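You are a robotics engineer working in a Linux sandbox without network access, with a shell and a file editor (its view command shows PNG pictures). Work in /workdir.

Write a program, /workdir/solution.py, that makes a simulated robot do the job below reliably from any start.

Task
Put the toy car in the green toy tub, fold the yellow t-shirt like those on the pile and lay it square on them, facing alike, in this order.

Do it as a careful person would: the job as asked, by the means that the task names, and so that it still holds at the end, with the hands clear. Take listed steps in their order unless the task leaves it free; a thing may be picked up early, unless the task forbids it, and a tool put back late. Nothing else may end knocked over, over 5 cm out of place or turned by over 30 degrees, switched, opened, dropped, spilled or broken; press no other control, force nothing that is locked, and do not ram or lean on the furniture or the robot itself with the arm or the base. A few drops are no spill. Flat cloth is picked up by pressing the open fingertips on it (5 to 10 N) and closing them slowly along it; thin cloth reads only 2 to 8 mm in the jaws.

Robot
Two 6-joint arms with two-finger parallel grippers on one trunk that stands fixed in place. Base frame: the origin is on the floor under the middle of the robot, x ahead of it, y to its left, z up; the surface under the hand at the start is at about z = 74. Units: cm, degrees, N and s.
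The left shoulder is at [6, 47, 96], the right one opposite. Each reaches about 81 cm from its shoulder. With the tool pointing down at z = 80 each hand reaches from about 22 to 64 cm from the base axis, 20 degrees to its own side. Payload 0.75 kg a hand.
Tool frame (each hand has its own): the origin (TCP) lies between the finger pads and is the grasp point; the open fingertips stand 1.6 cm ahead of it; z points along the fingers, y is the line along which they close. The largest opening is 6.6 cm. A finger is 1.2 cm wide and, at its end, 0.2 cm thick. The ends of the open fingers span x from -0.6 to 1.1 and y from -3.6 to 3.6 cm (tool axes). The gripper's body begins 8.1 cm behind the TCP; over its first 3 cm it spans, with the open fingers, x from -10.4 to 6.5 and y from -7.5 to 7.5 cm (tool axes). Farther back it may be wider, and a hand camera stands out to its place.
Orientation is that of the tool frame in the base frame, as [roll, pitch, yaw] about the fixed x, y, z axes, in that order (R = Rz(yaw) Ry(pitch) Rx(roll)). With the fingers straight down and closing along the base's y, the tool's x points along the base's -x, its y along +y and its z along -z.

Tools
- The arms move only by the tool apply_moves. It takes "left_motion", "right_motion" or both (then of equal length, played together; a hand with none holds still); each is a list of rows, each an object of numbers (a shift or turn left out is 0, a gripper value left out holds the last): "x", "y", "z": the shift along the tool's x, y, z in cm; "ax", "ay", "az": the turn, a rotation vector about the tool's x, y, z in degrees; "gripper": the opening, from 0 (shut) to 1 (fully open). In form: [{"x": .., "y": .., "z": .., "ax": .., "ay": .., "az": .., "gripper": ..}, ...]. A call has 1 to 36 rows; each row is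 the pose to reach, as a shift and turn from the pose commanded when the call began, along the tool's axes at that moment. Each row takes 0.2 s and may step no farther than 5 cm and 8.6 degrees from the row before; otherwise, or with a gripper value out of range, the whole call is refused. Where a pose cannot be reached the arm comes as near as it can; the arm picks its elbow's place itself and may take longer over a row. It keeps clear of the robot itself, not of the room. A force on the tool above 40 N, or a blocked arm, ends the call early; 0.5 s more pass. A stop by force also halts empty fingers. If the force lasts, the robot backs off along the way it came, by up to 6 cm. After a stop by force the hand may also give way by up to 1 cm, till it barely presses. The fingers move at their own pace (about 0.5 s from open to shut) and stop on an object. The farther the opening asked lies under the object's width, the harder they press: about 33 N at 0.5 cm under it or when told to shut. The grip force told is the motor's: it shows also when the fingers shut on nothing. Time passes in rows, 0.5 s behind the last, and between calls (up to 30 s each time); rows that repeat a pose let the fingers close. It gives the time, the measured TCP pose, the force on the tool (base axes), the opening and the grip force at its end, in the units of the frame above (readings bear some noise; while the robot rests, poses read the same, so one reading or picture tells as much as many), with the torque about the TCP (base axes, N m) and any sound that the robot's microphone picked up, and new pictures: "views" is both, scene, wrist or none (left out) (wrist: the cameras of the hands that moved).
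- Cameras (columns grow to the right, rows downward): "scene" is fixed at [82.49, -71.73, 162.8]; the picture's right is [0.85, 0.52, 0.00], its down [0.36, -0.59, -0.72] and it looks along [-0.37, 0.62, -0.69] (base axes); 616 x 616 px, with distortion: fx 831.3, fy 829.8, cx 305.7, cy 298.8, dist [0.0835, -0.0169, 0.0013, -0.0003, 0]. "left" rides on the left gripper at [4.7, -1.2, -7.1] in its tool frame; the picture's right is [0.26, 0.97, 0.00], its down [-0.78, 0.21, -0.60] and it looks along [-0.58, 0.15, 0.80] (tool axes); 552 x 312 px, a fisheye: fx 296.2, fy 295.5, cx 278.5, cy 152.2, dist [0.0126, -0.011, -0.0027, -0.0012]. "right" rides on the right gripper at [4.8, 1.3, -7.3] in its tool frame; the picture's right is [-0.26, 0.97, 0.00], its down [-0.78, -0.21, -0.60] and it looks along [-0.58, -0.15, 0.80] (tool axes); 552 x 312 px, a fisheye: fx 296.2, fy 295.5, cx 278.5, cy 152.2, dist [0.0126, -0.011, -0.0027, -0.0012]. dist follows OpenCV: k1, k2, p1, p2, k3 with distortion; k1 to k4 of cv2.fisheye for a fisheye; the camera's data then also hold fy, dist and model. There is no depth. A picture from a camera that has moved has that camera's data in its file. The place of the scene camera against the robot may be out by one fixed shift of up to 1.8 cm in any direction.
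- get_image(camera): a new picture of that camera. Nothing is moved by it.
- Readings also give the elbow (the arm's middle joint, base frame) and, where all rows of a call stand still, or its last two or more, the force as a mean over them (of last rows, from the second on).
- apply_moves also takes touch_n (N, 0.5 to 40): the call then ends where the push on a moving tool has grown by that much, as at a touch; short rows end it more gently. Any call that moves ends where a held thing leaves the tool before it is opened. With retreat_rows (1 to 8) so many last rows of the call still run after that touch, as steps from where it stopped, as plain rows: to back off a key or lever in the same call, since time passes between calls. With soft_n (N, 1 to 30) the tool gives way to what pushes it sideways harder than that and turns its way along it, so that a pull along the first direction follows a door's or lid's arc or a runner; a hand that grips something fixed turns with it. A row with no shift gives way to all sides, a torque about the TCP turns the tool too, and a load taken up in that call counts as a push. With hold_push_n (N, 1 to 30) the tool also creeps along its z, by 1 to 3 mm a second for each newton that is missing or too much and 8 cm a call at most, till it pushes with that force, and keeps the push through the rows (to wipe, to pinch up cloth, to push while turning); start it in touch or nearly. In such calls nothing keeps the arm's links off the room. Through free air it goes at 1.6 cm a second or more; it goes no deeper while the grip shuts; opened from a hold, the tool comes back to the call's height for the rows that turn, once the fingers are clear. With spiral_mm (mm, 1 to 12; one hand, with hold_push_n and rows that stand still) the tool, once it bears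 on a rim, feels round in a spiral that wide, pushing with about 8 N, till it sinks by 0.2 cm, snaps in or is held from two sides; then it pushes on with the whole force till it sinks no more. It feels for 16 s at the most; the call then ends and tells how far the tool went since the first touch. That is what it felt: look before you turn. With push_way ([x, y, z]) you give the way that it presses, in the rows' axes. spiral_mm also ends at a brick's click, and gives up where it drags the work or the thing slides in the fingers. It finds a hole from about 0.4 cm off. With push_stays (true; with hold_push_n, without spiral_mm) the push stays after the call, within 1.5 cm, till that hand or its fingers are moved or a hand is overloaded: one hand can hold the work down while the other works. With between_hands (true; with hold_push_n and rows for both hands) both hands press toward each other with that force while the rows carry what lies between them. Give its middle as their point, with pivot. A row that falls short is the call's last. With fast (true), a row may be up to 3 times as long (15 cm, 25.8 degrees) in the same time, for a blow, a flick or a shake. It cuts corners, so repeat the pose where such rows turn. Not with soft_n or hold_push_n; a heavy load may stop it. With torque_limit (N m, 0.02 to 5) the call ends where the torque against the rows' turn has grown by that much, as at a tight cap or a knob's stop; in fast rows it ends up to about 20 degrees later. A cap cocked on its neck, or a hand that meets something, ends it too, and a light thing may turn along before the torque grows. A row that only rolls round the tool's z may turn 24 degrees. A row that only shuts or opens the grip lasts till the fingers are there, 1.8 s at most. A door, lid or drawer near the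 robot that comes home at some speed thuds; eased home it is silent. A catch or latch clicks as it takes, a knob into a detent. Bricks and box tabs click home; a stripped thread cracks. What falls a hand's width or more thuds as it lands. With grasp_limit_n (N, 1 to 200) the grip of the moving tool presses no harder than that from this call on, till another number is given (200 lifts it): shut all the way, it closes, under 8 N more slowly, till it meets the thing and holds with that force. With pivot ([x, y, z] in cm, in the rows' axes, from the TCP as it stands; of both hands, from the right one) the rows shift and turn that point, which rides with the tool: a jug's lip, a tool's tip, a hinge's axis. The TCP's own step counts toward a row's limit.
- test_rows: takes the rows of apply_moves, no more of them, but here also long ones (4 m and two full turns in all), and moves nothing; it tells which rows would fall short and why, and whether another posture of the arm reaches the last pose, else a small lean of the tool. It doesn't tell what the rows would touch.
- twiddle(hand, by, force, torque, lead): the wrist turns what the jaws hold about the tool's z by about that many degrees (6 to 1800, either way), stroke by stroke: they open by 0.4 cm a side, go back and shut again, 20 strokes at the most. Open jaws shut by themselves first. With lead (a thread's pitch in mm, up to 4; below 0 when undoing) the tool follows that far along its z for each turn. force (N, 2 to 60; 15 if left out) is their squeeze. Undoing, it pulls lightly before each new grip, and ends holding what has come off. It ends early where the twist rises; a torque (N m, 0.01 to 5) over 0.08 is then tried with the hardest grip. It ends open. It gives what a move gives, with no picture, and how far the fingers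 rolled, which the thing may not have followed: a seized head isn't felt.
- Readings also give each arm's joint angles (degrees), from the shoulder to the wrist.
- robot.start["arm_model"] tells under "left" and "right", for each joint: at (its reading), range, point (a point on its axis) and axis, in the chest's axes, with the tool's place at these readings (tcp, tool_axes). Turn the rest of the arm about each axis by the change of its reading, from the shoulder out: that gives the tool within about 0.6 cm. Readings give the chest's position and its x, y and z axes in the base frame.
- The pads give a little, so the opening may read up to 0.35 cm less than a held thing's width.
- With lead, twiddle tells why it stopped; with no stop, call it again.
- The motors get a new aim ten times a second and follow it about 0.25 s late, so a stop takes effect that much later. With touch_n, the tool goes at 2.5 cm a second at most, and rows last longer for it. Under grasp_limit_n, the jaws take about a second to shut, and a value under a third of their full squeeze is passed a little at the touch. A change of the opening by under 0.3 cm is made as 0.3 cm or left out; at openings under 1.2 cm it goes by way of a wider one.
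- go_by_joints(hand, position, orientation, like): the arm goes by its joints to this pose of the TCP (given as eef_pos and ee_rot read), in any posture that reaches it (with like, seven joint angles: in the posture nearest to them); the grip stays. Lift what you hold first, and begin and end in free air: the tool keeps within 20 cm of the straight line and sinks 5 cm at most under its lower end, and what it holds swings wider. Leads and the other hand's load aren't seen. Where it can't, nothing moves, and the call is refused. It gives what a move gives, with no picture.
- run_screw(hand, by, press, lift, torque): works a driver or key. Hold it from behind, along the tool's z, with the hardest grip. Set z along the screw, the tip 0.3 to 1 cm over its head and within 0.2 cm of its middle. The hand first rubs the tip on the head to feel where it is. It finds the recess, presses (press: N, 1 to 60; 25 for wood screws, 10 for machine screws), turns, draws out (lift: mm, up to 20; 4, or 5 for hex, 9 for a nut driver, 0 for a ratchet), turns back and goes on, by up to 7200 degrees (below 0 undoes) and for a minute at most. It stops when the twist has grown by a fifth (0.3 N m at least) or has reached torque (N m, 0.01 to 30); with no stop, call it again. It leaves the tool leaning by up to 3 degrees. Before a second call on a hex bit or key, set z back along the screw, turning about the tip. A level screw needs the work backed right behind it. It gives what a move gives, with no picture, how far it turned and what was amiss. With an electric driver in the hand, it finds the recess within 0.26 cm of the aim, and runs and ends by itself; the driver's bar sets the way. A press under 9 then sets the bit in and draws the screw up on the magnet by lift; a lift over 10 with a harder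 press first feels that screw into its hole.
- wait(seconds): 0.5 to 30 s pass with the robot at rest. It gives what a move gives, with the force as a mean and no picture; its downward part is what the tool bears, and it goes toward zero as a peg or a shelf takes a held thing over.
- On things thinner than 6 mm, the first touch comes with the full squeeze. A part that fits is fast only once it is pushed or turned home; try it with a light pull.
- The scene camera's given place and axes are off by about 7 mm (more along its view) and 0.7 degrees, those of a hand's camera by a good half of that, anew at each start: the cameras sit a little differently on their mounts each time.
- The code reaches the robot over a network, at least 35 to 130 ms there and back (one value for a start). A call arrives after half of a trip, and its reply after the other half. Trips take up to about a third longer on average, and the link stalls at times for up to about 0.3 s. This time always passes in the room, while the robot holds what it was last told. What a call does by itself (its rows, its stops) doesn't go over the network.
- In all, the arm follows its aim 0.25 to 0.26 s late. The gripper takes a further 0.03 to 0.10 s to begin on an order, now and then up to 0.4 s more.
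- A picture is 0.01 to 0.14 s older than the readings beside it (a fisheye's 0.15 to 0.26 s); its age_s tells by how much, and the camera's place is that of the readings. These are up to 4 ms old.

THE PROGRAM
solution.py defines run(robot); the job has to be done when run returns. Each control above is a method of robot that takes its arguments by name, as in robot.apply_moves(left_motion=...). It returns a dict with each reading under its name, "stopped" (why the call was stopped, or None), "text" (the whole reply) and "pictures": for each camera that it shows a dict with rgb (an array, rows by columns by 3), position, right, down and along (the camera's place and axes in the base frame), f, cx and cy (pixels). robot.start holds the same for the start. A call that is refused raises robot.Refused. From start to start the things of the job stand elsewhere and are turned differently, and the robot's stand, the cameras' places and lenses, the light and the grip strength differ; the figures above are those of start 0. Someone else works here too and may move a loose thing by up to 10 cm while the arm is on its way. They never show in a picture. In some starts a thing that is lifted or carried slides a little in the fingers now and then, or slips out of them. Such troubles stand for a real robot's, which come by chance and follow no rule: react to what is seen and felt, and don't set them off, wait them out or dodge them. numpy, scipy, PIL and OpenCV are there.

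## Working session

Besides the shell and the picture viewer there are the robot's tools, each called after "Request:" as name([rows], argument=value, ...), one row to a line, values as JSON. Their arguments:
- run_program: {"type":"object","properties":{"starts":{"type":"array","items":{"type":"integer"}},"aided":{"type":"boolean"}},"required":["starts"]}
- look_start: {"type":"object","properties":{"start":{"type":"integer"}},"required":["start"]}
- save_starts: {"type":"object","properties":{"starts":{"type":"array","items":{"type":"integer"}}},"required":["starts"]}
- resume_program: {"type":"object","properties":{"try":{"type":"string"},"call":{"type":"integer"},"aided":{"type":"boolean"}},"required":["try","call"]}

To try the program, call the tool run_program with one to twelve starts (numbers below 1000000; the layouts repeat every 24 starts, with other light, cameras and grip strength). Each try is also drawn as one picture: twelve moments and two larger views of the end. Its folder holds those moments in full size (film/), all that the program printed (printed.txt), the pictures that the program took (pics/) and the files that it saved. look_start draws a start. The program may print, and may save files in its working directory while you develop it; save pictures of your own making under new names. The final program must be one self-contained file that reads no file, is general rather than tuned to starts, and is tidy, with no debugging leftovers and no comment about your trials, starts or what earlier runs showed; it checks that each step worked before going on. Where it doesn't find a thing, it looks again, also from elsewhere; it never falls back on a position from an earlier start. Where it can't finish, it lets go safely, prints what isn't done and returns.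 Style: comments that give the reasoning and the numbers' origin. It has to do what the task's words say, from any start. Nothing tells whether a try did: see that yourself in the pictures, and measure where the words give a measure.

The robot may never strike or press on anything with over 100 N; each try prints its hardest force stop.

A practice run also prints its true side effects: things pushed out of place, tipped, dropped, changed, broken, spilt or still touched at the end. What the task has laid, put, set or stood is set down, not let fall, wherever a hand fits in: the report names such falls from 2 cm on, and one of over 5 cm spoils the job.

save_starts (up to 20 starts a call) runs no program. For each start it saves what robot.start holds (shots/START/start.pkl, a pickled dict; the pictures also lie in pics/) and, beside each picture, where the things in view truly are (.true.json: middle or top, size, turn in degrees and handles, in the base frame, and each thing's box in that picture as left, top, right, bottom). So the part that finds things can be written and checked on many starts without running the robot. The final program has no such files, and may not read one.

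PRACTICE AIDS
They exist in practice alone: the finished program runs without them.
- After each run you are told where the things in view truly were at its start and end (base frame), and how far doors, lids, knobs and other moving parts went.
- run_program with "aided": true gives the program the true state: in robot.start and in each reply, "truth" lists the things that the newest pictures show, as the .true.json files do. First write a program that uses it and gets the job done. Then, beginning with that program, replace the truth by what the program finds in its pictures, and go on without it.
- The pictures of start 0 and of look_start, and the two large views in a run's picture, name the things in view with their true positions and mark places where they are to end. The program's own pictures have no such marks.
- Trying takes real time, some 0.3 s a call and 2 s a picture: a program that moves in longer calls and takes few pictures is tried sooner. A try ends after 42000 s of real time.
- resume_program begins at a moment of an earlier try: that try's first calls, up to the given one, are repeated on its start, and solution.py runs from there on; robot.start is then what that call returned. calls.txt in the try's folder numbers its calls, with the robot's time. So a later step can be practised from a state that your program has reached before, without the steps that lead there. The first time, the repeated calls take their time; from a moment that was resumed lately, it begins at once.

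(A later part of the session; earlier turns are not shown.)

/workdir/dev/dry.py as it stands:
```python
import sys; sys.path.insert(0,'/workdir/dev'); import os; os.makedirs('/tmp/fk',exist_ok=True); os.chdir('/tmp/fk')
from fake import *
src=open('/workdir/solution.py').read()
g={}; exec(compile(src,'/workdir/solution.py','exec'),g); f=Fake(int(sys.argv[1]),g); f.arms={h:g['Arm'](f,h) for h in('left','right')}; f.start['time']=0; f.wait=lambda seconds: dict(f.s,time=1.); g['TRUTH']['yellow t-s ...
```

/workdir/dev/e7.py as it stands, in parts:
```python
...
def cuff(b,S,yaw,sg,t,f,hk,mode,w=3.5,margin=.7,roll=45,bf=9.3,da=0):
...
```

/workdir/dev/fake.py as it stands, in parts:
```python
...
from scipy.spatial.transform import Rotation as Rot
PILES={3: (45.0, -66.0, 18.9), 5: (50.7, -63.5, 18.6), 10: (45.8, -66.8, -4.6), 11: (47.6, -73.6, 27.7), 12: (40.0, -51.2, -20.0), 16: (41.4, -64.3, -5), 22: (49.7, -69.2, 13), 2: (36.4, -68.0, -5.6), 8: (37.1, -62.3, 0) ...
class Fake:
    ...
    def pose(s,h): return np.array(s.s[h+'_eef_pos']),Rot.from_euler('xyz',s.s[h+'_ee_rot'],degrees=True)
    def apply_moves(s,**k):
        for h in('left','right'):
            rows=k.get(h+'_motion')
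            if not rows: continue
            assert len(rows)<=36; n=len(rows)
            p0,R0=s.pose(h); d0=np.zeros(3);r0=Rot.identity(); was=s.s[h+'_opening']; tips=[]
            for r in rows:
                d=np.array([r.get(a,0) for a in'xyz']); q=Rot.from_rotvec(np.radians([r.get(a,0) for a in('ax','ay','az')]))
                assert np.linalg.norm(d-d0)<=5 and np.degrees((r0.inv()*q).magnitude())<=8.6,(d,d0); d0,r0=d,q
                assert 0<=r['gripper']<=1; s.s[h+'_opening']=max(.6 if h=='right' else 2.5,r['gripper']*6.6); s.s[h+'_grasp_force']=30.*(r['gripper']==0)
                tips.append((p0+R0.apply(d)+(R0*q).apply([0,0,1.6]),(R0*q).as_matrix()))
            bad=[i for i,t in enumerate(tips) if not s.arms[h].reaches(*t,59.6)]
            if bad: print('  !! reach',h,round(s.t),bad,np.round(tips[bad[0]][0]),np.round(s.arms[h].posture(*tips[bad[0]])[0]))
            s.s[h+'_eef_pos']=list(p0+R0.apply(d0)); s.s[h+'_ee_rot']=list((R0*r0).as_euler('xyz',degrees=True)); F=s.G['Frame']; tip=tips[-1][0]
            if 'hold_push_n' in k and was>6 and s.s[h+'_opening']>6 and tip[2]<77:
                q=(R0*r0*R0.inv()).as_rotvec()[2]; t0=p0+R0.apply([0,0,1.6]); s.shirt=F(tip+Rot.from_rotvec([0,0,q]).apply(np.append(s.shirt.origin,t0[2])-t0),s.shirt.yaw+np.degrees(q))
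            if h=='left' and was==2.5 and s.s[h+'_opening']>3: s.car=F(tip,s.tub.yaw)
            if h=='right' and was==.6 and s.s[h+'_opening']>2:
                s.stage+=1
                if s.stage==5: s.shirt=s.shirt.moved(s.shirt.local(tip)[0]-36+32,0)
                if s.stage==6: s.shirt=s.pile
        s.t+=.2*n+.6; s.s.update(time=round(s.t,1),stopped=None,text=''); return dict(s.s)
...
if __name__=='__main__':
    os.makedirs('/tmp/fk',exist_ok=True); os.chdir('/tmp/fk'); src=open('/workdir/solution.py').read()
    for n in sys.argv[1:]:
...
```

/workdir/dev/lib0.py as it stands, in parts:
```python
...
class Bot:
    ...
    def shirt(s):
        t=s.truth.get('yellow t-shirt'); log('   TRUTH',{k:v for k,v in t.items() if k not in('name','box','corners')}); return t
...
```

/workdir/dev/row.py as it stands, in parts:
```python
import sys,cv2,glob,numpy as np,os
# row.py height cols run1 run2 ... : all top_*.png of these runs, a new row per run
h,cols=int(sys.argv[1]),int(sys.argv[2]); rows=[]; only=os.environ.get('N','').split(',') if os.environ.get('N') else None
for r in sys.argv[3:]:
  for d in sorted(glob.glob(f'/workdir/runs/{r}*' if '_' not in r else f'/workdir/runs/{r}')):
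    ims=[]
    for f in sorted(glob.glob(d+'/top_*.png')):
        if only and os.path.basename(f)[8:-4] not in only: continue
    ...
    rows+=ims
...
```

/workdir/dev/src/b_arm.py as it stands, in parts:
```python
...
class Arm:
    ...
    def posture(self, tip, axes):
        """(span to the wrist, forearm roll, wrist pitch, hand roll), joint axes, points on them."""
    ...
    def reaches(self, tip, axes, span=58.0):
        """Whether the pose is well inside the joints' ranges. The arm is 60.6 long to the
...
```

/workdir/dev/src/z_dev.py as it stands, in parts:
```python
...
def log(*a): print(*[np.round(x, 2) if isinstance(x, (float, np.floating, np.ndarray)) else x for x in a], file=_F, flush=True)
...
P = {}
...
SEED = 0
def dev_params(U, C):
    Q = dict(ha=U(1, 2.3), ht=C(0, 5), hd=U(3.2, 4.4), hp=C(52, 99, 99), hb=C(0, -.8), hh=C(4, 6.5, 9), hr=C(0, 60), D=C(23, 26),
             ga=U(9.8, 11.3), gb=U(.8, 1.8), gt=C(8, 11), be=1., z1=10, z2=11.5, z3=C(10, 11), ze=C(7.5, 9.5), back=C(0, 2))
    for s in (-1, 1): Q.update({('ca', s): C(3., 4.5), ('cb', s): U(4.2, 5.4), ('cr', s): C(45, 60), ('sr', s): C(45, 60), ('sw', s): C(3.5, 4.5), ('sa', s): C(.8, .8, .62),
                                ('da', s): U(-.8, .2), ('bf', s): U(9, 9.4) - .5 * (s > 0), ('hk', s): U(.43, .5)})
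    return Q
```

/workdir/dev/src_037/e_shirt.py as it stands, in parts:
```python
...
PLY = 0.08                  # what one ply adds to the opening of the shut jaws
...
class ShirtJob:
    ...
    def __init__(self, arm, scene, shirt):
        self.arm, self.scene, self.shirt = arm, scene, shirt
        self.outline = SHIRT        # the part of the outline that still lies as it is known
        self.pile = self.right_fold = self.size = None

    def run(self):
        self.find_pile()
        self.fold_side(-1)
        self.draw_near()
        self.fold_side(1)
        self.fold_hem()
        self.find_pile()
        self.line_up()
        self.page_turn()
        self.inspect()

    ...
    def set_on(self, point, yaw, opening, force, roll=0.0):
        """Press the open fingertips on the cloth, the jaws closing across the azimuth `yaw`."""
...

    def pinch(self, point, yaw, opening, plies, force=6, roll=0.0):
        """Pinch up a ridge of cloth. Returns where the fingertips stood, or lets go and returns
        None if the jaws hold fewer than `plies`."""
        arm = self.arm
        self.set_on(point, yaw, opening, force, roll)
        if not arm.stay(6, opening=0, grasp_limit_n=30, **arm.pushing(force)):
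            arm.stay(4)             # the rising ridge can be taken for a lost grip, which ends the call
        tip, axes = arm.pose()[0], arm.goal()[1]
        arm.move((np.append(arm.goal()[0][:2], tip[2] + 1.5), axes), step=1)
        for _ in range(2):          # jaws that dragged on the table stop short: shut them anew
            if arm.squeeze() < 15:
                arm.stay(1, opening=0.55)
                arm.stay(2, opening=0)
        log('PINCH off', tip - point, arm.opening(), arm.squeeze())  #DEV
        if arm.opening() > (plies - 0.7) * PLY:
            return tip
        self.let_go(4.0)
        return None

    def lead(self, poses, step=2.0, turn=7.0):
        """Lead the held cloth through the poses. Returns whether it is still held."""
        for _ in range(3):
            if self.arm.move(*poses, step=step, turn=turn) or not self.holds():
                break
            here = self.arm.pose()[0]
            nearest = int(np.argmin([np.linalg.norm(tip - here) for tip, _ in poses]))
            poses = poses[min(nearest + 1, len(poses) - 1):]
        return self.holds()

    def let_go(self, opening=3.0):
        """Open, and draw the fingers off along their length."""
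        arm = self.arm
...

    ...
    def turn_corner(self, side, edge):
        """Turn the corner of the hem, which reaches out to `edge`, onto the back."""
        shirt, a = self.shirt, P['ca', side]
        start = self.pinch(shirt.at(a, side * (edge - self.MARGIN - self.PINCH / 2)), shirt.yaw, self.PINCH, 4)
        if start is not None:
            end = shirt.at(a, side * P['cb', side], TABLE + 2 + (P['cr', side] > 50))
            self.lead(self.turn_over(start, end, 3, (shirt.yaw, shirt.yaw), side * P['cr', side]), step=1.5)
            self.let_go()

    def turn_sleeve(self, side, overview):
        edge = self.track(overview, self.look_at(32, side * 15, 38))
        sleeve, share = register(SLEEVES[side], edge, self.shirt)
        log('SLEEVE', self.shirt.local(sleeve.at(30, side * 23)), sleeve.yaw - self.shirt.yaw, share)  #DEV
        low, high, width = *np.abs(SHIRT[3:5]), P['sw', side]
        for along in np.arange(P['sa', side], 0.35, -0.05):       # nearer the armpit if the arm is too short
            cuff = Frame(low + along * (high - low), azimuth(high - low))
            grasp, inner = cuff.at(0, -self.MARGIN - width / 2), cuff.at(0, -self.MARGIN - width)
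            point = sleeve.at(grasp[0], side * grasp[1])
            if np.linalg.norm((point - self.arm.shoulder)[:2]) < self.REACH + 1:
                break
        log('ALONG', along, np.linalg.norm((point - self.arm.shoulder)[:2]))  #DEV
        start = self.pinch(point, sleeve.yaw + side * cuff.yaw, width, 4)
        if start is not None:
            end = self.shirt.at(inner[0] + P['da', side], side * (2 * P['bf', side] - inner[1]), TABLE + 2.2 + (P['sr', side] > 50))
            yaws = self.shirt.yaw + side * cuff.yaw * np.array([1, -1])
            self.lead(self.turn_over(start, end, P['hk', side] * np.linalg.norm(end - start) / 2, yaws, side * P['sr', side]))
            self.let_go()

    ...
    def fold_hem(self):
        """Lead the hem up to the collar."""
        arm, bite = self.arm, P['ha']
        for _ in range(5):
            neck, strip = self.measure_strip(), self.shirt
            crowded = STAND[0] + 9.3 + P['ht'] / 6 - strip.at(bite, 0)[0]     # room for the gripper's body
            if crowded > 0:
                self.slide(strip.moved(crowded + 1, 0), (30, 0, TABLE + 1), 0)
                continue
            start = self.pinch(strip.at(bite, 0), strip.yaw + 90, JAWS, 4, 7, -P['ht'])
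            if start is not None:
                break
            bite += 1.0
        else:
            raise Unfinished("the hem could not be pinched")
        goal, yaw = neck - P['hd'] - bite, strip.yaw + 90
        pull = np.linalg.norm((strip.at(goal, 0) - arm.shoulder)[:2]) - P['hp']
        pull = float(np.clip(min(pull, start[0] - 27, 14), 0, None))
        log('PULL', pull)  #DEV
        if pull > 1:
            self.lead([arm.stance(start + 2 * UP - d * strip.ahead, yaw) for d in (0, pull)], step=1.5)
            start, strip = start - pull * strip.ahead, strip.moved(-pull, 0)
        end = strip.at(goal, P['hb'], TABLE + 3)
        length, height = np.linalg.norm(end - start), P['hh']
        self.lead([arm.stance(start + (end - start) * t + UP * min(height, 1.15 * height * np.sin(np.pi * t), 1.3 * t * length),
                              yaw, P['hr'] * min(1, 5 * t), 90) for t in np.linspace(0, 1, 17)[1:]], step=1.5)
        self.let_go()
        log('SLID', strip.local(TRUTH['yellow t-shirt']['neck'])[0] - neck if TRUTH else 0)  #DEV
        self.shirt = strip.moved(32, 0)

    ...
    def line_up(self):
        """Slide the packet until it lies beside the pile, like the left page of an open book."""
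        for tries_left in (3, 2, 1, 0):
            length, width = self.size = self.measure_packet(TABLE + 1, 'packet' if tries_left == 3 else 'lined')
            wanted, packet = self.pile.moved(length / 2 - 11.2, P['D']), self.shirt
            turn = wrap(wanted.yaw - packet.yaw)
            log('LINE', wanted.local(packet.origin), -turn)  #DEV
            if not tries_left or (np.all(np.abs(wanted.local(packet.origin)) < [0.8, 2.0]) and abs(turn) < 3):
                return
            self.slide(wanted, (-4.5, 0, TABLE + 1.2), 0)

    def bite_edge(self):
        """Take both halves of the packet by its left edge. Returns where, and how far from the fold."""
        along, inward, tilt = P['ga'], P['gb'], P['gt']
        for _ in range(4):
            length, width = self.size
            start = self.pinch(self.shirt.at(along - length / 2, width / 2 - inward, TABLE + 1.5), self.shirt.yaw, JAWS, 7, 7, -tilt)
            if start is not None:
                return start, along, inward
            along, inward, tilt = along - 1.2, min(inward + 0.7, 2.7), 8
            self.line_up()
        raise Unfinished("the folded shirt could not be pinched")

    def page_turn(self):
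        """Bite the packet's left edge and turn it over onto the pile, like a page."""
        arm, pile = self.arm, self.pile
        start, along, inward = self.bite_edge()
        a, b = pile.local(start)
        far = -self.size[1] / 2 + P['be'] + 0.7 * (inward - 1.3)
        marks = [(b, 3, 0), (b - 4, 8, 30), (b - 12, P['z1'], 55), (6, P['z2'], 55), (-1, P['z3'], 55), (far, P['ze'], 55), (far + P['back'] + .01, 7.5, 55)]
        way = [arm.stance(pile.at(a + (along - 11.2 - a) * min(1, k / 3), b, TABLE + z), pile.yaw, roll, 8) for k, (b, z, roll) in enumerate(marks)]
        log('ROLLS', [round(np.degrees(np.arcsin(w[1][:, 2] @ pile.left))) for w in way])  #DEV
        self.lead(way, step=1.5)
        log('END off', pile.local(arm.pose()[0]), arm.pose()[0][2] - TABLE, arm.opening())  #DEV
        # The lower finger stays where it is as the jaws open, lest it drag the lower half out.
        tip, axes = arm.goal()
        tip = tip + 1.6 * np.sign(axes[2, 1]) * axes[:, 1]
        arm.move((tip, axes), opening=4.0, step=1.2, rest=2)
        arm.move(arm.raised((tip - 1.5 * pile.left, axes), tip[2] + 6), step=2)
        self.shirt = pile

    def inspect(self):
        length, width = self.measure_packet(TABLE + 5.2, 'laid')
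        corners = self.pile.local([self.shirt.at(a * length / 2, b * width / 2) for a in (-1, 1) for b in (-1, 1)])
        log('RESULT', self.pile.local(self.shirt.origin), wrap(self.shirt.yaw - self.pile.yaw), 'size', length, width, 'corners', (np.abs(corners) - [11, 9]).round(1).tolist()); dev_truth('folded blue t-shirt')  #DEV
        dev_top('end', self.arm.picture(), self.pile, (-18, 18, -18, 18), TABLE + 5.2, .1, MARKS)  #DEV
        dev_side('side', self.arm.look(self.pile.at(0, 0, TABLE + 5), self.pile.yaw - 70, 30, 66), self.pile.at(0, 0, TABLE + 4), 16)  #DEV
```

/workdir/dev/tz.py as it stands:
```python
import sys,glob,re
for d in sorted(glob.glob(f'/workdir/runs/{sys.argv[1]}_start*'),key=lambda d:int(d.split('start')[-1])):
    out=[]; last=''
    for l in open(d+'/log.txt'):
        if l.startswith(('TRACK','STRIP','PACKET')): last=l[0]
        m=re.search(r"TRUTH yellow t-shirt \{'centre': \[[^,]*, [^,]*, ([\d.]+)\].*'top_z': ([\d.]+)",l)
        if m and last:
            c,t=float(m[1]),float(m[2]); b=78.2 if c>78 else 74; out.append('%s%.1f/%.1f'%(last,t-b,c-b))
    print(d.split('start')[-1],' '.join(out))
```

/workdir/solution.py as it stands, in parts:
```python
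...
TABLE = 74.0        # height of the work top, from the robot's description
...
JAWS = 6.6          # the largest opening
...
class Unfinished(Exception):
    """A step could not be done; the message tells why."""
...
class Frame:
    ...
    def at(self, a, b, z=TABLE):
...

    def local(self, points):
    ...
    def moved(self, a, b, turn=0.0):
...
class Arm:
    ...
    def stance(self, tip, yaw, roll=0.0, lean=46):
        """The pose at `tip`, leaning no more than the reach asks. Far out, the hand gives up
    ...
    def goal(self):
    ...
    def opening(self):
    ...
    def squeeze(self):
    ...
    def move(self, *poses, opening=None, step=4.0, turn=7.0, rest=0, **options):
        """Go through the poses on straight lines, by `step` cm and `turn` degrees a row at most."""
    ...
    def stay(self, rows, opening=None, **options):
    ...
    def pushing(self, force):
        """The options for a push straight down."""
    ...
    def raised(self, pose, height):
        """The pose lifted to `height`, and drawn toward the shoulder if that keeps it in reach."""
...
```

```bash
cd /workdir; cut -c1-330 runs/038_start20/log.txt | grep -v "TRUTH local"; N=own,w,end,side python3 dev/row.py 300 5 038
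```

```text
RESUME 237.5 238.6
VARIANT {}
1 run<<module> r 241.3 [ 47.3 -22.9  81.5] err [-0.2  0.  -0.1] F [-10.3, -10.2, 3.8] op 6.59 0.0  
2 run<<module> r 242.5 [ 47.3 -22.9  78. ] err [-0.1  0.1 -0.1] F [-9.4, -10.0, 3.8] op 6.59 0.1  
3 run<<module> r 245.1 [ 47.4 -22.8  77. ] err [-0.1  0.1 -0.2] F [-8.5, -7.4, 7.2] op 6.46 0.0  
TOUCH 74.3 [ 0.59 10.75] [ 0.04 -0.77 -0.64]
4 run<<module> r 246.5 [ 47.4 -22.9  76.9] err [-0.1  0.2 -0. ] F [11.4, 12.7, -3.0] op 6.53 0.1  
LIFTED 0.04
5 run<<module> r 248.1 [ 47.6 -26.2  76.9] err [-0.6  1.3 -0. ] F [9.2, 11.3, -3.8] op 6.57 0.0  
SLID 0.03 [0.18 8.55]
7 run<<module> r 254.5 [ 47.6 -26.2  76.9] err [-0.3  0.2 -0.3] F [6.5, 5.8, -0.6] op 0.67 11.9  
GRIP 0.67 11.9
9 lead<run r 262.5 [ 48.5 -60.6  80. ] err [-0.2  0.4  0.1] F [4.8, -3.8, -0.3] op 0.65 12.0  
10 lead<run r 263.3 [ 48.4 -59.6  80. ] err [-0.5  0.4 -0.6] F [11.5, -7.5, -5.5] op 0.65 12.2  
END off [ 0.21 -4.52] 6.82 0.65
12 run<<module> r 264.9 [ 48.4 -58.6  81.2] err [-0.5  0.4 -0.6] F [10.9, -7.3, -6.0] op 4.05 0.2  
13 run<<module> r 266.9 [ 48.9 -62.6  87.2] err [-0.3  1.  -1.1] F [0.5, 0.4, -4.9] op 4.03 0.0  
14 look<measure_packet r 269.7 [ 38.6 -51.6 111. ] err [ 0.1  0.1 -0.2] F [0.1, -0.9, -5.1] op 6.61 0.1  
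PACKET [ 49.09 -52.76] 2.63 size 21.72 19.09
  TRUTH yellow t-shirt {'centre': [47.5, -53.2, 79.5], 'corners': [[38.2, -45.1, 78.5], [39.2, -62.5, 79.9], [56.9, -61.7, 78.5], [57.1, -43.3, 78.0]], 'top_z': 81.7, 'own_corners': [[57.0, -52.0, 78.8], [57.1, -55.4, 78.6], [51.2, -50.6, 79.5], [52.7, -53.0, 79.7]], 'lies_open': 0.26, 'neck': [58.0, -51.7, 78.6]}
RESULT [0.38 1.35] -0.5 size 21.72 19.09 corners [[-0.4, -0.9], [-0.6, 2.0], [0.2, -0.7], [0.3, 1.8]]
  TRUTH folded blue t-shirt {'centre': [48.9, -55.3, 77.1], 'size': [18.9, 22.9, 2.1], 'yaw': -88.0, 'tilt': 0}
17 look<inspect r 273.7 [ 44.1 -36.2  87.1] err [-0.3 -0.1  0.6] F [-4.4, -4.2, 2.6] op 6.61 0.0  
```

View /workdir/dev/s.jpg

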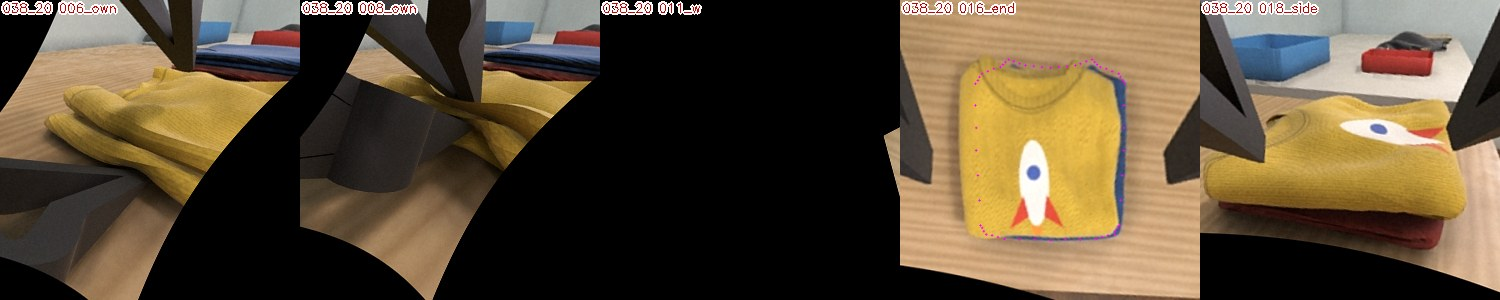

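```bash
cd /workdir && python3 - <<'E'
p='dev/src/e_shirt.py'; s=open(p).read()
def rep(a,b,new):
    global s
    i=s.index(a); j=s.index(b,i) if b else len(s); s=s[:i]+new+s[j:]
rep('    def pinch(self','    def lead(self','''    def pinch(self, point, yaw, opening, force=6, roll=0.0):
        """Pinch up a ridge of both plies. Returns where the fingertips stood, or None."""
        arm = self.arm
        self.set_on(point, yaw, opening, force, roll)
        if not arm.stay(6, opening=0, grasp_limit_n=30, **arm.pushing(force)):
            arm.stay(4)             # the rising ridge can be taken for a lost grip, which ends the call
        return self.lift(4)

    def scoop(self, edge, depth):
        """Slide the lower finger `depth` under the left edge that the frame `edge` lies on, and
        shut the jaws. Unlike a pinch, this shifts no layer against another. Returns as `pinch`."""
        arm, gap = self.arm, 1.2
        # Rolled by 50 degrees, the jaws' middle is 2.25 beside and 2.7 over the lower fingertip.
        self.set_on(edge.at(0, gap - 2.25, TABLE + 2.7), edge.yaw, JAWS, 3, -50)
        tip, axes = np.append(arm.goal()[0][:2], arm.pose()[0][2] + 0.1), arm.goal()[1]
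        arm.move((tip, axes), step=0.4, rest=1)         # a pressed fingertip would jam as it slides
        arm.move((tip - (gap + depth) * edge.left, axes), step=0.7)
        arm.stay(3, opening=0, grasp_limit_n=30)
        return self.lift(7)

    def lift(self, plies):
        """Lift the shut jaws a little, and let go again if they hold fewer than `plies`."""
        arm = self.arm
        tip, axes = arm.pose()[0], arm.goal()[1]
        arm.move((np.append(arm.goal()[0][:2], tip[2] + 1.5), axes), step=1)
        for _ in range(2):          # jaws that dragged on the table stop short: shut them anew
            if arm.squeeze() < 10 + 5 * (plies < 7):
                arm.stay(1, opening=0.55)
                arm.stay(2, opening=0)
        log('PINCH', arm.opening(), arm.squeeze())  #DEV
        if arm.opening() > (plies - 0.7) * PLY:
            return tip
        self.let_go(4.0)
        return None

''')
s=s.replace("shirt.at(a, side * (edge - self.MARGIN - self.PINCH / 2)), shirt.yaw, self.PINCH, 4)","shirt.at(a, side * (edge - self.MARGIN - P['cw', side] / 2)), shirt.yaw, P['cw', side])")
s=s.replace("end = shirt.at(a, side * P['cb', side], TABLE","end = shirt.at(a, side * (P['cb', side] + P['cw', side] - 4.5), TABLE")
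s=s.replace("self.pinch(point, sleeve.yaw + side * cuff.yaw, width, 4)","self.pinch(point, sleeve.yaw + side * cuff.yaw, width)")
s=s.replace("TABLE + 2.2 + (P['sr', side] > 50))","TABLE + 2.2 + (P['sr', side] - 45) / 13)")
s=s.replace("strip.yaw + 90, JAWS, 4, 7, -P['ht'])","strip.yaw + 90, JAWS, 7, -P['ht'])")
rep("        pull = np.linalg.norm","        end = strip.at(goal","")
rep('    def bite_edge(self','    def inspect(self','''    def page_turn(self):
        """Take the packet by its left edge and turn it over onto the pile, like a page."""
        arm, pile, along = self.arm, self.pile, P['ga']
        for depth in P['gd'] + np.array([0, 1, 1.5, 2]):
            length, width = self.line_up()
            start = self.scoop(self.shirt.moved(along - length / 2, width / 2), depth)
            if start is not None:
                break
        else:
            raise Unfinished("the folded shirt could not be taken up")
        a, b = pile.local(start)
        far = depth - width / 2 - 0.8
        marks = [(b, 4.5, -35), (b - 4, 8.5, 10), (b - 12, P['z1'], 55), (6, P['z2'], 55), (-1, P['z3'], 55), (far, P['ze'], 55), (far + P['back'], 7.5, 55)]
        way = [arm.stance(pile.at(a + (along - 11.2 - a) * min(1, k / 3), b, TABLE + z), pile.yaw, roll, 8) for k, (b, z, roll) in enumerate(marks)]
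        log('ROLLS', [round(np.degrees(np.arcsin(w[1][:, 2] @ pile.left))) for w in way])  #DEV
        self.lead(way, step=1.5)
        log('END off', pile.local(arm.pose()[0]), arm.pose()[0][2] - TABLE, arm.opening())  #DEV
        # The lower finger stays where it is as the jaws open, lest it drag the lower half out.
        tip, axes = arm.goal()
        tip = tip + 1.6 * np.sign(axes[2, 1]) * axes[:, 1]
        arm.move((tip, axes), opening=4.0, step=1.2, rest=2)
        arm.move(*[arm.raised((tip - out * pile.left, axes), tip[2] + up) for out, up in ((3, 0.5), (4, 6))], step=1.5)
        self.shirt = pile

''')
s=s.replace("        self.line_up()\n        self.page_turn()","        self.page_turn()")
s=s.replace("length, width = self.size = self.measure_packet","length, width = self.measure_packet").replace("self.pile = self.right_fold = self.size = None","self.pile = self.right_fold = None")
s=s.replace("and abs(turn) < 3):\n                return\n","and abs(turn) < 3):\n                return length, width\n")
open(p,'w').write(s)
p='dev/src/z_dev.py'; s=open(p).read()
rep('def dev_params',None,'''def dev_params(U, C):
    Q = dict(ha=U(1.5, 2.4), ht=C(0, 5), hd=U(4, 5.2), hb=C(0, -.8), hh=U(6.5, 9.5), hr=60, D=C(23, 25),
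             ga=U(11.3, 12.8), gd=C(2., 2.6), z1=10, z2=11.5, z3=C(10, 11), ze=C(7.5, 8.5), back=C(1.5, 2.2))
    for s in (-1, 1): Q.update({('ca', s): C(3.5, 4.5, 6), ('cb', s): U(4.4, 5.1), ('cr', s): C(45, 60, 60), ('cw', s): C(3.5, 4.5), ('sr', s): C(60, 70), ('sw', s): C(3., 3.5, 3.5), ('sa', s): .8,
                                ('da', s): U(-.8, .2), ('bf', s): U(9.4, 9.7) - .4 * (s > 0), ('hk', s): U(.43, .5)})
    return Q
''')
open(p,'w').write(s)
E
python3 dev/build.py && python3 - <<'E'
import re
s=open('/workdir/dev/fake.py').read()
s=s.replace("17: (52.3, -63.6, 7.4)}","17: (52.3, -63.6, 7.4), 6: (51.6,-71.6,7.7), 7: (57.3,-56.2,4.8), 15: (42.8,-59.7,4.1), 18: (42.2,-60.2,14.6), 19: (44.8,-66.5,-12.9), 20: (48.8,-54.1,3.1), 21: (41.7,-54.5,19.6)}")
open('/workdir/dev/fake.py','w').write(s)
E
(for g in "0 1 2 3 4 5" "6 7 8 9 10 11" "12 13 14 15 16 17" "18 19 20 21 22 23"; do :; done; nproc; cat > dev/fk.sh <<'E'
#!/bin/bash
# dry run of solution.py on the given layouts (default all), in parallel; prints warnings and chosen log lines
L=${L:-$(seq 0 23)}
echo $L | tr ' ' '\n' | xargs -P $(nproc) -I{} sh -c 'FK=/tmp/fk/{} OMP_NUM_THREADS=1 OPENBLAS_NUM_THREADS=1 python3 /workdir/dev/fake.py {} > /tmp/fk/out{}.txt 2>&1'
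for n in $L; do echo "$(tail -4 /tmp/fk/out$n.txt | tr '\n' ' ') $(grep -hE "${1:-NOT DONE}" /tmp/fk/$n/log.txt 2>/dev/null | tr '\n' ' ')" | cut -c1-260; done
E
chmod +x dev/fk.sh; sed -i "s#os.makedirs('/tmp/fk',exist_ok=True); os.chdir('/tmp/fk'); src=open('/workdir/solution.py').read()#D=os.environ.get('FK','/tmp/fk'); os.makedirs(D,exist_ok=True); os.chdir(D); src=open('/workdir/solution.py').read()#" dev/fake.py; time dev/fk.sh 'ROLLS|NOT DONE')
```

```text
2
  !! reach right 70 [10, 11, 12] [ 34. -17. 112.] [ 57.   6. 119.  39.]   !! reach right 151 [11] [ 41. -26.  82.] [ 56.  17. 118. -74.]   !! reach right 211 [8, 9, 10] [ 39. -59. 112.] [ 54.  -1. 119.  -3.] 0 t 221 stage 6  ROLLS [-34, 10, 55, 55, 55, 55, 55]
  !! reach right 169 [8] [ 43. -33.  82.] [ 56.   9. 118. -81.]   !! reach right 180 [18, 19, 20] [ 43. -53. 111.] [ 56.   1. 119.   6.]   !! reach right 226 [7, 8, 9] [ 41. -57. 112.] [ 55.  -5. 118. -25.] 1 t 236 stage 6  ROLLS [-35, 10, 55, 55, 53, 35, 41] 
  !! reach right 151 [13, 14, 15] [ 39. -26.  84.] [ 55.  16. 118. -75.]   !! reach right 162 [21, 22, 23] [ 33. -60. 111.] [ 51.   2. 119.   7.]   !! reach right 211 [9, 10, 11] [ 29. -63. 113.] [ 50.  -7. 118. -27.] 2 t 221 stage 6  ROLLS [-35, 10, 55, 55, 5
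  !! reach right 161 [10, 11, 12] [ 32. -21. 113.] [ 56.   8. 120.  37.]   !! reach right 175 [16] [ 44. -25.  84.] [ 58.  17. 118. -75.]   !! reach right 236 [8, 9, 10] [ 40. -65. 114.] [ 56. -24. 119. -70.] 3 t 246 stage 6  ROLLS [-35, 10, 55, 55, 52, 32, 38
  !! reach right 176 [13] [ 43. -27.  83.] [ 57.  15. 119. -77.]   !! reach right 233 [8, 9, 10] [ 40. -54. 112.] [ 54.  -1. 118.  -6.] 4 t 243 stage 6  ROLLS [-35, 10, 55, 55, 55, 55, 55] 
  !! reach right 170 [9, 10] [ 46. -34.  83.] [ 57.   8. 118. -83.]   !! reach right 180 [18, 19, 20] [ 43. -56. 111.] [ 56.   1. 120.   6.] 5 t 239 stage 6  ROLLS [-35, 10, 55, 55, 39, 18, 28] 
  !! reach right 110 [14, 15, 16] [ 40. -27. 112.] [ 57.   4. 118.  23.] 6 t 237 stage 6  ROLLS [-35, 10, 55, 46, 23, 6, 13] 
  !! reach right 167 [9] [ 46. -34.  83.] [ 57.   8. 118. -83.] 7 t 232 stage 6  ROLLS [-34, 10, 55, 55, 42, 24, 30] 
  !! reach right 200 [8, 9, 10] [ 34. -35. 109.] [ 50.   8. 119.  21.]   !! reach right 226 [9, 10, 11] [ 29. -58. 113.] [ 49.  -6. 118. -23.] 8 t 236 stage 6  ROLLS [-35, 10, 55, 55, 55, 55, 55] 
  !! reach right 141 [0, 1] [ 33. -22. 113.] [ 55.   8. 119.  36.]   !! reach right 153 [13] [ 40. -26.  85.] [ 56.  17. 119. -74.] 9 t 222 stage 6  ROLLS [-35, 10, 55, 55, 55, 55, 55] 
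  !! reach right 112 [14, 15, 16] [ 41. -29. 112.] [ 57.   3. 119.  21.]   !! reach right 171 [8] [ 45. -38.  81.] [ 57.   5. 118. -85.] 10 t 238 stage 6  ROLLS [-35, 10, 55, 55, 55, 51, 54] 
  !! reach right 73 [10, 11, 12] [ 31. -23. 113.] [ 54.   8. 118.  36.]   !! reach right 96 [12, 13, 14] [ 31. -23. 113.] [ 54.   8. 118.  36.]   !! reach right 169 [12] [ 39. -31.  85.] [ 54.  13. 119. -78.] 11 t 240 stage 6  ROLLS [-35, 10, 55, 45, 22, 4, 9]
  !! reach right 184 [11, 12, 14, 15] [ 38. -22.  84.] [ 56.  22. 119. -69.]   !! reach right 241 [9, 10, 11] [ 34. -45. 113.] [ 51.   6. 119.  23.] 12 t 252 stage 6  ROLLS [-35, 10, 55, 55, 55, 55, 55] 
  !! reach right 176 [20, 21, 22] [ 36. -56. 112.] [ 52.   2. 120.   7.]   !! reach right 199 [8, 9, 10] [ 30. -36. 110.] [ 48.   3. 119.   8.]   !! reach right 226 [9, 10, 11] [ 36. -62. 114.] [ 53. -22. 118. -63.] 13 t 236 stage 6  ROLLS [-35, 10, 55, 55, 55
  !! reach right 176 [12] [ 48. -34.  84.] [ 58.   8. 118. -83.]   !! reach right 187 [18, 19, 20] [ 42. -55. 111.] [ 55.   1. 119.   6.]   !! reach right 208 [8, 9, 10] [ 38. -35. 109.] [ 53.   2. 119.   7.] 14 t 244 stage 6  ROLLS [-35, 10, 55, 55, 53, 29, 3
  !! reach right 92 [9, 10, 11] [ 34. -18. 112.] [ 57.   2. 120.  14.]   !! reach right 166 [15] [ 45. -27.  85.] [ 58.  15. 118. -78.] 15 t 234 stage 6  ROLLS [-35, 10, 55, 55, 55, 55, 55] 
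  !! reach right 93 [12, 13, 14] [ 32. -22. 113.] [ 55.   8. 119.  36.]   !! reach right 151 [10, 11, 12] [ 33. -26. 113.] [ 54.   6. 118.  30.]   !! reach right 165 [17] [ 45. -30.  85.] [ 57.  12. 118. -80.] 16 t 235 stage 6  ROLLS [-35, 10, 55, 55, 55, 55, 
  !! reach right 167 [10] [ 43. -30.  83.] [ 57.  10. 118. -82.] 17 t 234 stage 6  ROLLS [-35, 10, 55, 55, 41, 24, 30] 
  !! reach right 229 [9, 10, 11] [ 34. -58. 113.] [ 51.  -9. 118. -34.] 18 t 239 stage 6  ROLLS [-35, 10, 55, 55, 55, 55, 55] 
  !! reach right 179 [11] [ 42. -29.  82.] [ 56.  14. 118. -77.] 19 t 249 stage 6  ROLLS [-35, 10, 55, 55, 55, 55, 55] 
  !! reach right 109 [14, 15, 16] [ 39. -24. 112.] [ 57.   4. 119.  27.]   !! reach right 168 [9] [ 46. -32.  83.] [ 58.  10. 119. -82.] 20 t 234 stage 6  ROLLS [-35, 10, 55, 55, 55, 55, 55] 
  !! reach right 192 [18, 19, 20] [ 35. -48. 111.] [ 51.   2. 118.   8.]   !! reach right 215 [8, 9, 10] [ 29. -30. 109.] [ 50.   6. 119.  15.]   !! reach right 240 [6] [ 46. -62.  90.] [ 56.  33. 118. -51.] 21 t 252 stage 6  ROLLS [-35, 10, 55, 55, 55, 55, 55
  !! reach right 79 [8, 9, 10] [ 34. -17. 112.] [ 57.   6. 118.  39.]   !! reach right 102 [10, 11, 12] [ 34. -17. 112.] [ 57.   6. 118.  40.]   !! reach right 160 [10, 11, 12] [ 41. -26.  83.] [ 56.  17. 119. -74.] 22 t 230 stage 6  ROLLS [-35, 10, 55, 55, 35
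  !! reach right 137 [11, 12, 13] [ 32. -22. 113.] [ 55.   7. 119.  34.]   !! reach right 153 [10, 11, 12] [ 32. -22. 113.] [ 55.   7. 119.  34.]   !! reach right 167 [12] [ 39. -25.  84.] [ 56.  16. 118. -75.] 23 t 236 stage 6  ROLLS [-35, 10, 55, 55, 55, 55,
real	1m7.098s
user	1m58.209s
sys	0m13.374s
```

```bash
cd /workdir && python3 - <<'E'
s=open('/workdir/dev/fake.py').read()
s=s.replace("if not s.arms[h].reaches(*t,59.6)]","if not s.arms[h].reaches(*t,59.6) and not 116<s.arms[h].posture(*t)[0][2]<123]")
open('/workdir/dev/fake.py','w').write(s)
E
dev/fk.sh | grep -v "^[0-9]* t"; cp -r dev/src dev/src_039
```

```text
(no output)
```

Request:
run_program(starts=[0,1,2,3,5,6,7,11,12,17,21,22], aided=true)

```text
start 0: the program ran to its end; ended at 240 s after 126 calls; force stops 0; side effects: none; picture: runs/039_start0/film.png
truly, at the start (base frame, cm): toy car middle [36.4, 4.7, 76.2], turned 9.0 degrees; toy tub top [56.8, 14.3, 74.4], turned -116.0 degrees; yellow t-shirt middle [53.1, -23.9, 74.2], its own corners (two of the hem, then the upper outer ends) [[32.2, -43.3, 74.2], [28.1, -10.2, 74.2], [61.4, 2.5, 74.3], [67.6, -47.6, 74.3]], the middle of its top edge [73.2, -21.5, 74.2], 100% lying open; green toy tub middle [56.8, 14.3, 76.2], turned -116.0 degrees
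truly, at the end (base frame, cm): toy car middle [56.8, 14.1, 76.6], turned 63.0 degrees; toy tub top [56.8, 14.3, 74.4], turned -116.0 degrees; yellow t-shirt middle [46.9, -66.7, 79.8], its own corners (two of the hem, then the upper outer ends) [[54.5, -69.0, 78.8], [55.2, -69.9, 78.8], [51.7, -63.3, 79.4], [53.0, -68.4, 80.5]], the middle of its top edge [57.7, -67.8, 78.3], 26% lying open; folded blue t-shirt middle [47.9, -66.8, 77.1], turned -109.0 degrees; green toy tub middle [56.8, 14.3, 76.2], turned -116.0 degrees; folded red t-shirt middle [48.8, -66.6, 75.0], turned -111.0 degrees

start 1: the program ran to its end; ended at 266 s after 135 calls; force stops 0; side effects: none; picture: runs/039_start1/film.png
truly, at the start (base frame, cm): toy car middle [44.7, 14.8, 76.2], turned -85.0 degrees; toy tub top [65.0, 18.6, 74.4], turned -72.0 degrees; yellow t-shirt middle [57.1, -18.2, 74.2], its own corners (two of the hem, then the upper outer ends) [[36.2, -37.6, 74.2], [32.1, -4.5, 74.2], [65.4, 8.2, 74.3], [71.6, -41.9, 74.3]], the middle of its top edge [77.2, -15.8, 74.2], 100% lying open; green toy tub middle [65.0, 18.6, 76.2], turned -72.0 degrees
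truly, at the end (base frame, cm): toy car middle [64.4, 18.1, 76.6], turned -70.0 degrees; toy tub top [64.6, 18.7, 74.4], turned -71.0 degrees; yellow t-shirt middle [50.8, -59.8, 79.7], its own corners (two of the hem, then the upper outer ends) [[59.8, -53.3, 78.4], [59.1, -62.1, 78.5], [54.3, -56.8, 78.9], [57.2, -57.6, 80.0]], the middle of its top edge [60.8, -57.4, 78.3], 27% lying open; folded blue t-shirt middle [52.0, -59.9, 77.1], turned -82.0 degrees; folded red t-shirt middle [53.2, -58.8, 75.0], turned -84.0 degrees; green toy tub middle [64.6, 18.7, 76.2], turned -71.0 degrees

start 2: the program ran to its end; ended at 267 s after 136 calls; force stops 0; side effects: none; picture: runs/039_start2/film.png
truly, at the start (base frame, cm): toy car middle [34.1, 5.4, 76.2], turned 75.0 degrees; toy tub top [47.3, 14.6, 74.4], turned -100.0 degrees; yellow t-shirt middle [49.2, -24.7, 74.2], its own corners (two of the hem, then the upper outer ends) [[28.9, -44.7, 74.2], [23.8, -11.8, 74.2], [56.7, 2.0, 74.3], [64.5, -47.9, 74.3]], the middle of its top edge [69.2, -21.6, 74.2], 100% lying open; green toy tub middle [47.3, 14.6, 76.2], turned -100.0 degrees
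truly, at the end (base frame, cm): toy car middle [47.4, 14.4, 76.6], turned 81.0 degrees; toy tub top [47.3, 14.6, 74.4], turned -100.0 degrees; yellow t-shirt middle [36.7, -67.8, 79.9], its own corners (two of the hem, then the upper outer ends) [[46.6, -66.9, 78.5], [41.2, -71.2, 78.3], [41.9, -64.0, 79.6], [41.8, -72.1, 80.9]], the middle of its top edge [46.7, -69.3, 78.4], 25% lying open; green toy tub middle [47.3, 14.6, 76.2], turned -100.0 degrees; folded blue t-shirt middle [37.0, -67.7, 77.1], turned -96.0 degrees; folded red t-shirt middle [38.0, -68.0, 75.0], turned -99.0 degrees

start 3: the program ran to its end; ended at 305 s after 147 calls; force stops 0; side effects: none; picture: runs/039_start3/film.png
truly, at the start (base frame, cm): toy car middle [22.9, -3.1, 76.2], turned -28.0 degrees; toy tub top [43.2, 8.4, 74.4], turned -88.0 degrees; yellow t-shirt middle [48.1, -23.9, 74.2], its own corners (two of the hem, then the upper outer ends) [[27.2, -43.3, 74.2], [23.1, -10.2, 74.2], [56.4, 2.5, 74.3], [62.6, -47.6, 74.3]], the middle of its top edge [68.2, -21.5, 74.2], 100% lying open; green toy tub middle [43.2, 8.4, 76.2], turned -88.0 degrees; folded blue t-shirt middle [44.7, -66.3, 77.1], turned -72.0 degrees; folded red t-shirt middle [45.7, -65.2, 75.0], turned -75.0 degrees
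truly, at the end (base frame, cm): toy car middle [43.5, 8.6, 76.6], turned -88.0 degrees; toy tub top [43.2, 8.4, 74.4], turned -88.0 degrees; yellow t-shirt middle [44.3, -67.2, 79.5], its own corners (two of the hem, then the upper outer ends) [[52.2, -66.7, 79.0], [55.1, -68.2, 78.5], [47.3, -62.3, 79.6], [49.9, -69.3, 79.8]], the middle of its top edge [54.5, -63.2, 78.3], 27% lying open; folded blue t-shirt middle [44.7, -66.3, 77.1], turned -72.0 degrees; folded red t-shirt middle [45.7, -65.2, 75.0], turned -75.0 degrees; green toy tub middle [43.2, 8.4, 76.2], turned -88.0 degrees

start 5: the program ran to its end; ended at 292 s after 143 calls; force stops 0; side effects: none; picture: runs/039_start5/film.png
truly, at the start (base frame, cm): toy car middle [46.3, 12.7, 76.2], turned -65.0 degrees; toy tub top [64.2, 23.7, 74.4], turned -94.0 degrees; yellow t-shirt middle [58.1, -18.9, 74.2], its own corners (two of the hem, then the upper outer ends) [[37.2, -38.3, 74.2], [33.1, -5.2, 74.2], [66.4, 7.5, 74.3], [72.6, -42.6, 74.3]], the middle of its top edge [78.2, -16.5, 74.2], 100% lying open; green toy tub middle [64.2, 23.7, 76.2], turned -94.0 degrees
truly, at the end (base frame, cm): toy car middle [63.4, 23.9, 76.6], turned -78.0 degrees; toy tub top [63.4, 24.0, 74.4], turned -90.0 degrees; yellow t-shirt middle [50.0, -64.0, 79.7], its own corners (two of the hem, then the upper outer ends) [[58.1, -61.0, 78.3], [60.0, -65.7, 78.3], [52.2, -59.4, 79.1], [54.8, -64.7, 79.7]], the middle of its top edge [60.1, -61.4, 79.1], 25% lying open; folded blue t-shirt middle [50.6, -63.3, 77.1], turned -72.0 degrees; folded red t-shirt middle [51.5, -62.2, 75.0], turned -75.0 degrees; green toy tub middle [63.4, 24.0, 76.2], turned -90.0 degrees

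start 6: the program ran to its end; ended at 271 s after 133 calls; force stops 0; side effects: none; picture: runs/039_start6/film.png
truly, at the start (base frame, cm): toy car middle [37.2, 13.2, 76.2], turned 60.0 degrees; toy tub top [49.0, -1.8, 74.4], turned -93.0 degrees; yellow t-shirt middle [58.8, -28.1, 74.2], its own corners (two of the hem, then the upper outer ends) [[37.8, -47.4, 74.2], [33.8, -14.4, 74.2], [67.2, -1.7, 74.3], [73.2, -51.8, 74.3]], the middle of its top edge [78.9, -25.7, 74.2], 100% lying open; green toy tub middle [49.0, -1.8, 76.2], turned -93.0 degrees
truly, at the end (base frame, cm): toy car middle [48.6, -1.7, 76.6], turned 88.0 degrees; toy tub top [48.7, -1.7, 74.4], turned -92.0 degrees; yellow t-shirt middle [51.1, -73.2, 79.6], its own corners (two of the hem, then the upper outer ends) [[60.2, -73.1, 78.6], [58.4, -76.3, 78.3], [55.3, -68.8, 79.3], [56.3, -76.1, 80.4]], the middle of its top edge [61.8, -71.3, 78.3], 26% lying open

start 7: the program ran to its end; ended at 284 s after 143 calls; force stops 0; side effects: none; picture: runs/039_start7/film.png
truly, at the start (base frame, cm): toy car middle [36.6, 20.1, 76.2], turned 141.0 degrees; toy tub top [49.7, 20.3, 74.4], turned -97.0 degrees; yellow t-shirt middle [58.1, -18.9, 74.2], its own corners (two of the hem, then the upper outer ends) [[37.2, -38.3, 74.2], [33.1, -5.2, 74.2], [66.4, 7.5, 74.3], [72.6, -42.6, 74.3]], the middle of its top edge [78.2, -16.5, 74.2], 100% lying open; green toy tub middle [49.7, 20.3, 76.2], turned -97.0 degrees
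truly, at the end (base frame, cm): toy car middle [49.6, 19.4, 76.6], turned -95.0 degrees; toy tub top [49.7, 20.3, 74.4], turned -97.0 degrees; yellow t-shirt middle [55.5, -58.8, 79.7], its own corners (two of the hem, then the upper outer ends) [[66.7, -55.5, 78.5], [65.6, -60.5, 78.9], [56.8, -53.6, 79.1], [59.1, -61.6, 80.3]], the middle of its top edge [66.0, -56.6, 79.8], 25% lying open; green toy tub middle [49.7, 20.3, 76.2], turned -97.0 degrees; folded blue t-shirt middle [57.0, -59.1, 77.1], turned -89.0 degrees; folded red t-shirt middle [58.5, -57.5, 75.0], turned -90.0 degrees

start 11: the program ran to its end; ended at 275 s after 138 calls; force stops 0; side effects: none; picture: runs/039_start11/film.png
truly, at the start (base frame, cm): toy car middle [41.1, -6.3, 76.2], turned 83.0 degrees; toy tub top [55.3, 9.3, 74.4], turned -56.0 degrees; yellow t-shirt middle [47.3, -30.1, 74.2], its own corners (two of the hem, then the upper outer ends) [[26.1, -49.2, 74.2], [22.5, -16.0, 74.2], [56.1, -3.8, 74.3], [61.4, -54.0, 74.3]], the middle of its top edge [67.5, -28.0, 74.2], 100% lying open; green toy tub middle [55.3, 9.3, 76.2], turned -56.0 degrees
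truly, at the end (base frame, cm): toy car middle [55.3, 9.6, 76.6], turned 126.0 degrees; toy tub top [55.3, 9.3, 74.4], turned -56.0 degrees; yellow t-shirt middle [47.3, -73.0, 79.6], its own corners (two of the hem, then the upper outer ends) [[55.6, -66.8, 78.3], [56.4, -71.4, 78.4], [47.4, -66.8, 79.7], [52.5, -73.1, 80.0]], the middle of its top edge [56.6, -67.1, 79.6], 26% lying open; green toy tub middle [55.3, 9.3, 76.2], turned -56.0 degrees

start 12: the program ran to its end; ended at 342 s after 176 calls; force stops 0; side effects: none; picture: runs/039_start12/film.png
truly, at the start (base frame, cm): toy car middle [36.8, 17.9, 76.2], turned -102.0 degrees; toy tub top [49.9, 28.8, 74.4], turned -71.0 degrees; yellow t-shirt middle [48.1, -13.9, 74.2], its own corners (two of the hem, then the upper outer ends) [[27.2, -33.3, 74.2], [23.1, -0.2, 74.2], [56.4, 12.5, 74.3], [62.6, -37.6, 74.3]], the middle of its top edge [68.2, -11.5, 74.2], 100% lying open; green toy tub middle [49.9, 28.8, 76.2], turned -71.0 degrees; folded blue t-shirt middle [40.0, -51.6, 77.1], turned -111.0 degrees; folded red t-shirt middle [40.9, -51.2, 75.0], turned -114.0 degrees
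truly, at the end (base frame, cm): toy car middle [49.9, 28.7, 76.6], turned -70.0 degrees; toy tub top [49.9, 28.8, 74.4], turned -71.0 degrees; yellow t-shirt middle [37.8, -50.7, 79.9], its own corners (two of the hem, then the upper outer ends) [[37.7, -44.0, 80.7], [40.9, -53.0, 78.3], [42.8, -47.8, 80.9], [41.9, -54.2, 80.8]], the middle of its top edge [48.0, -50.0, 78.3], 25% lying open; folded blue t-shirt middle [40.0, -51.6, 77.1], turned -111.0 degrees; folded red t-shirt middle [40.9, -51.2, 75.0], turned -114.0 degrees; green toy tub middle [49.9, 28.8, 76.2], turned -71.0 degrees

start 17: the program ran to its end; ended at 294 s after 141 calls; force stops 0; side effects: none; picture: runs/039_start17/film.png
truly, at the start (base frame, cm): toy car middle [36.5, 15.7, 76.2], turned 119.0 degrees; toy tub top [49.0, 10.8, 74.4], turned -87.0 degrees; yellow t-shirt middle [55.7, -24.0, 74.2], its own corners (two of the hem, then the upper outer ends) [[36.0, -44.6, 74.2], [29.9, -11.9, 74.2], [62.3, 2.9, 74.3], [71.7, -46.7, 74.3]], the middle of its top edge [75.6, -20.2, 74.2], 100% lying open; green toy tub middle [49.0, 10.8, 76.2], turned -87.0 degrees
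truly, at the end (base frame, cm): toy car middle [48.9, 10.3, 76.6], turned 93.0 degrees; toy tub top [49.0, 10.8, 74.4], turned -87.0 degrees; yellow t-shirt middle [51.6, -64.1, 79.8], its own corners (two of the hem, then the upper outer ends) [[61.1, -59.3, 78.3], [50.0, -69.3, 80.6], [55.8, -59.9, 80.6], [57.1, -67.0, 80.2]], the middle of its top edge [62.9, -62.3, 78.3], 26% lying open; folded blue t-shirt middle [52.7, -63.5, 77.1], turned -84.0 degrees; green toy tub middle [49.0, 10.8, 76.2], turned -87.0 degrees; folded red t-shirt middle [53.9, -62.5, 75.0], turned -86.0 degrees

start 21: the program ran to its end; ended at 275 s after 139 calls; force stops 0; side effects: none; picture: runs/039_start21/film.png
truly, at the start (base frame, cm): toy car middle [33.4, 9.0, 76.2], turned 15.0 degrees; toy tub top [48.9, 27.4, 74.4], turned -120.0 degrees; yellow t-shirt middle [48.1, -13.9, 74.2], its own corners (two of the hem, then the upper outer ends) [[27.2, -33.3, 74.2], [23.1, -0.2, 74.2], [56.4, 12.5, 74.3], [62.6, -37.6, 74.3]], the middle of its top edge [68.2, -11.5, 74.2], 100% lying open; green toy tub middle [48.9, 27.4, 76.2], turned -120.0 degrees
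truly, at the end (base frame, cm): toy car middle [49.1, 27.3, 76.6], turned 54.0 degrees; toy tub top [48.9, 27.4, 74.4], turned -120.0 degrees; yellow t-shirt middle [31.9, -30.9, 75.0], its own corners (two of the hem, then the upper outer ends) [[32.7, -32.1, 76.1], [41.8, -27.4, 74.6], [32.7, -25.8, 75.2], [46.1, -43.1, 75.3]], the middle of its top edge [37.7, -20.0, 74.2], 39% lying open; green toy tub middle [48.9, 27.4, 76.2], turned -120.0 degrees; folded blue t-shirt middle [42.4, -55.0, 77.1], turned -71.0 degrees; folded red t-shirt middle [43.3, -54.0, 75.0], turned -74.0 degrees
Not done: the right hand doesn't reach [ 27. -19.  77.]

start 22: the program ran to its end; ended at 293 s after 150 calls; force stops 0; side effects: none; picture: runs/039_start22/film.png
truly, at the start (base frame, cm): toy car middle [35.0, 0.7, 76.2], turned -21.0 degrees; toy tub top [57.2, 11.8, 74.4], turned -91.0 degrees; yellow t-shirt middle [53.1, -23.9, 74.2], its own corners (two of the hem, then the upper outer ends) [[32.2, -43.3, 74.2], [28.1, -10.2, 74.2], [61.4, 2.5, 74.3], [67.6, -47.6, 74.3]], the middle of its top edge [73.2, -21.5, 74.2], 100% lying open; green toy tub middle [57.2, 11.8, 76.2], turned -91.0 degrees; folded blue t-shirt middle [49.7, -69.2, 77.1], turned -77.0 degrees
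truly, at the end (base frame, cm): toy car middle [57.1, 11.6, 76.6], turned -89.0 degrees; toy tub top [57.2, 11.8, 74.4], turned -91.0 degrees; yellow t-shirt middle [49.0, -70.0, 79.7], its own corners (two of the hem, then the upper outer ends) [[56.8, -66.1, 78.3], [55.6, -69.8, 78.3], [50.5, -65.0, 79.1], [54.1, -72.3, 80.6]], the middle of its top edge [59.2, -66.6, 78.3], 25% lying open; folded blue t-shirt middle [49.7, -69.2, 77.1], turned -77.0 degrees; folded red t-shirt middle [50.7, -67.9, 75.0], turned -79.0 degrees; green toy tub middle [57.2, 11.8, 76.2], turned -91.0 degrees
```

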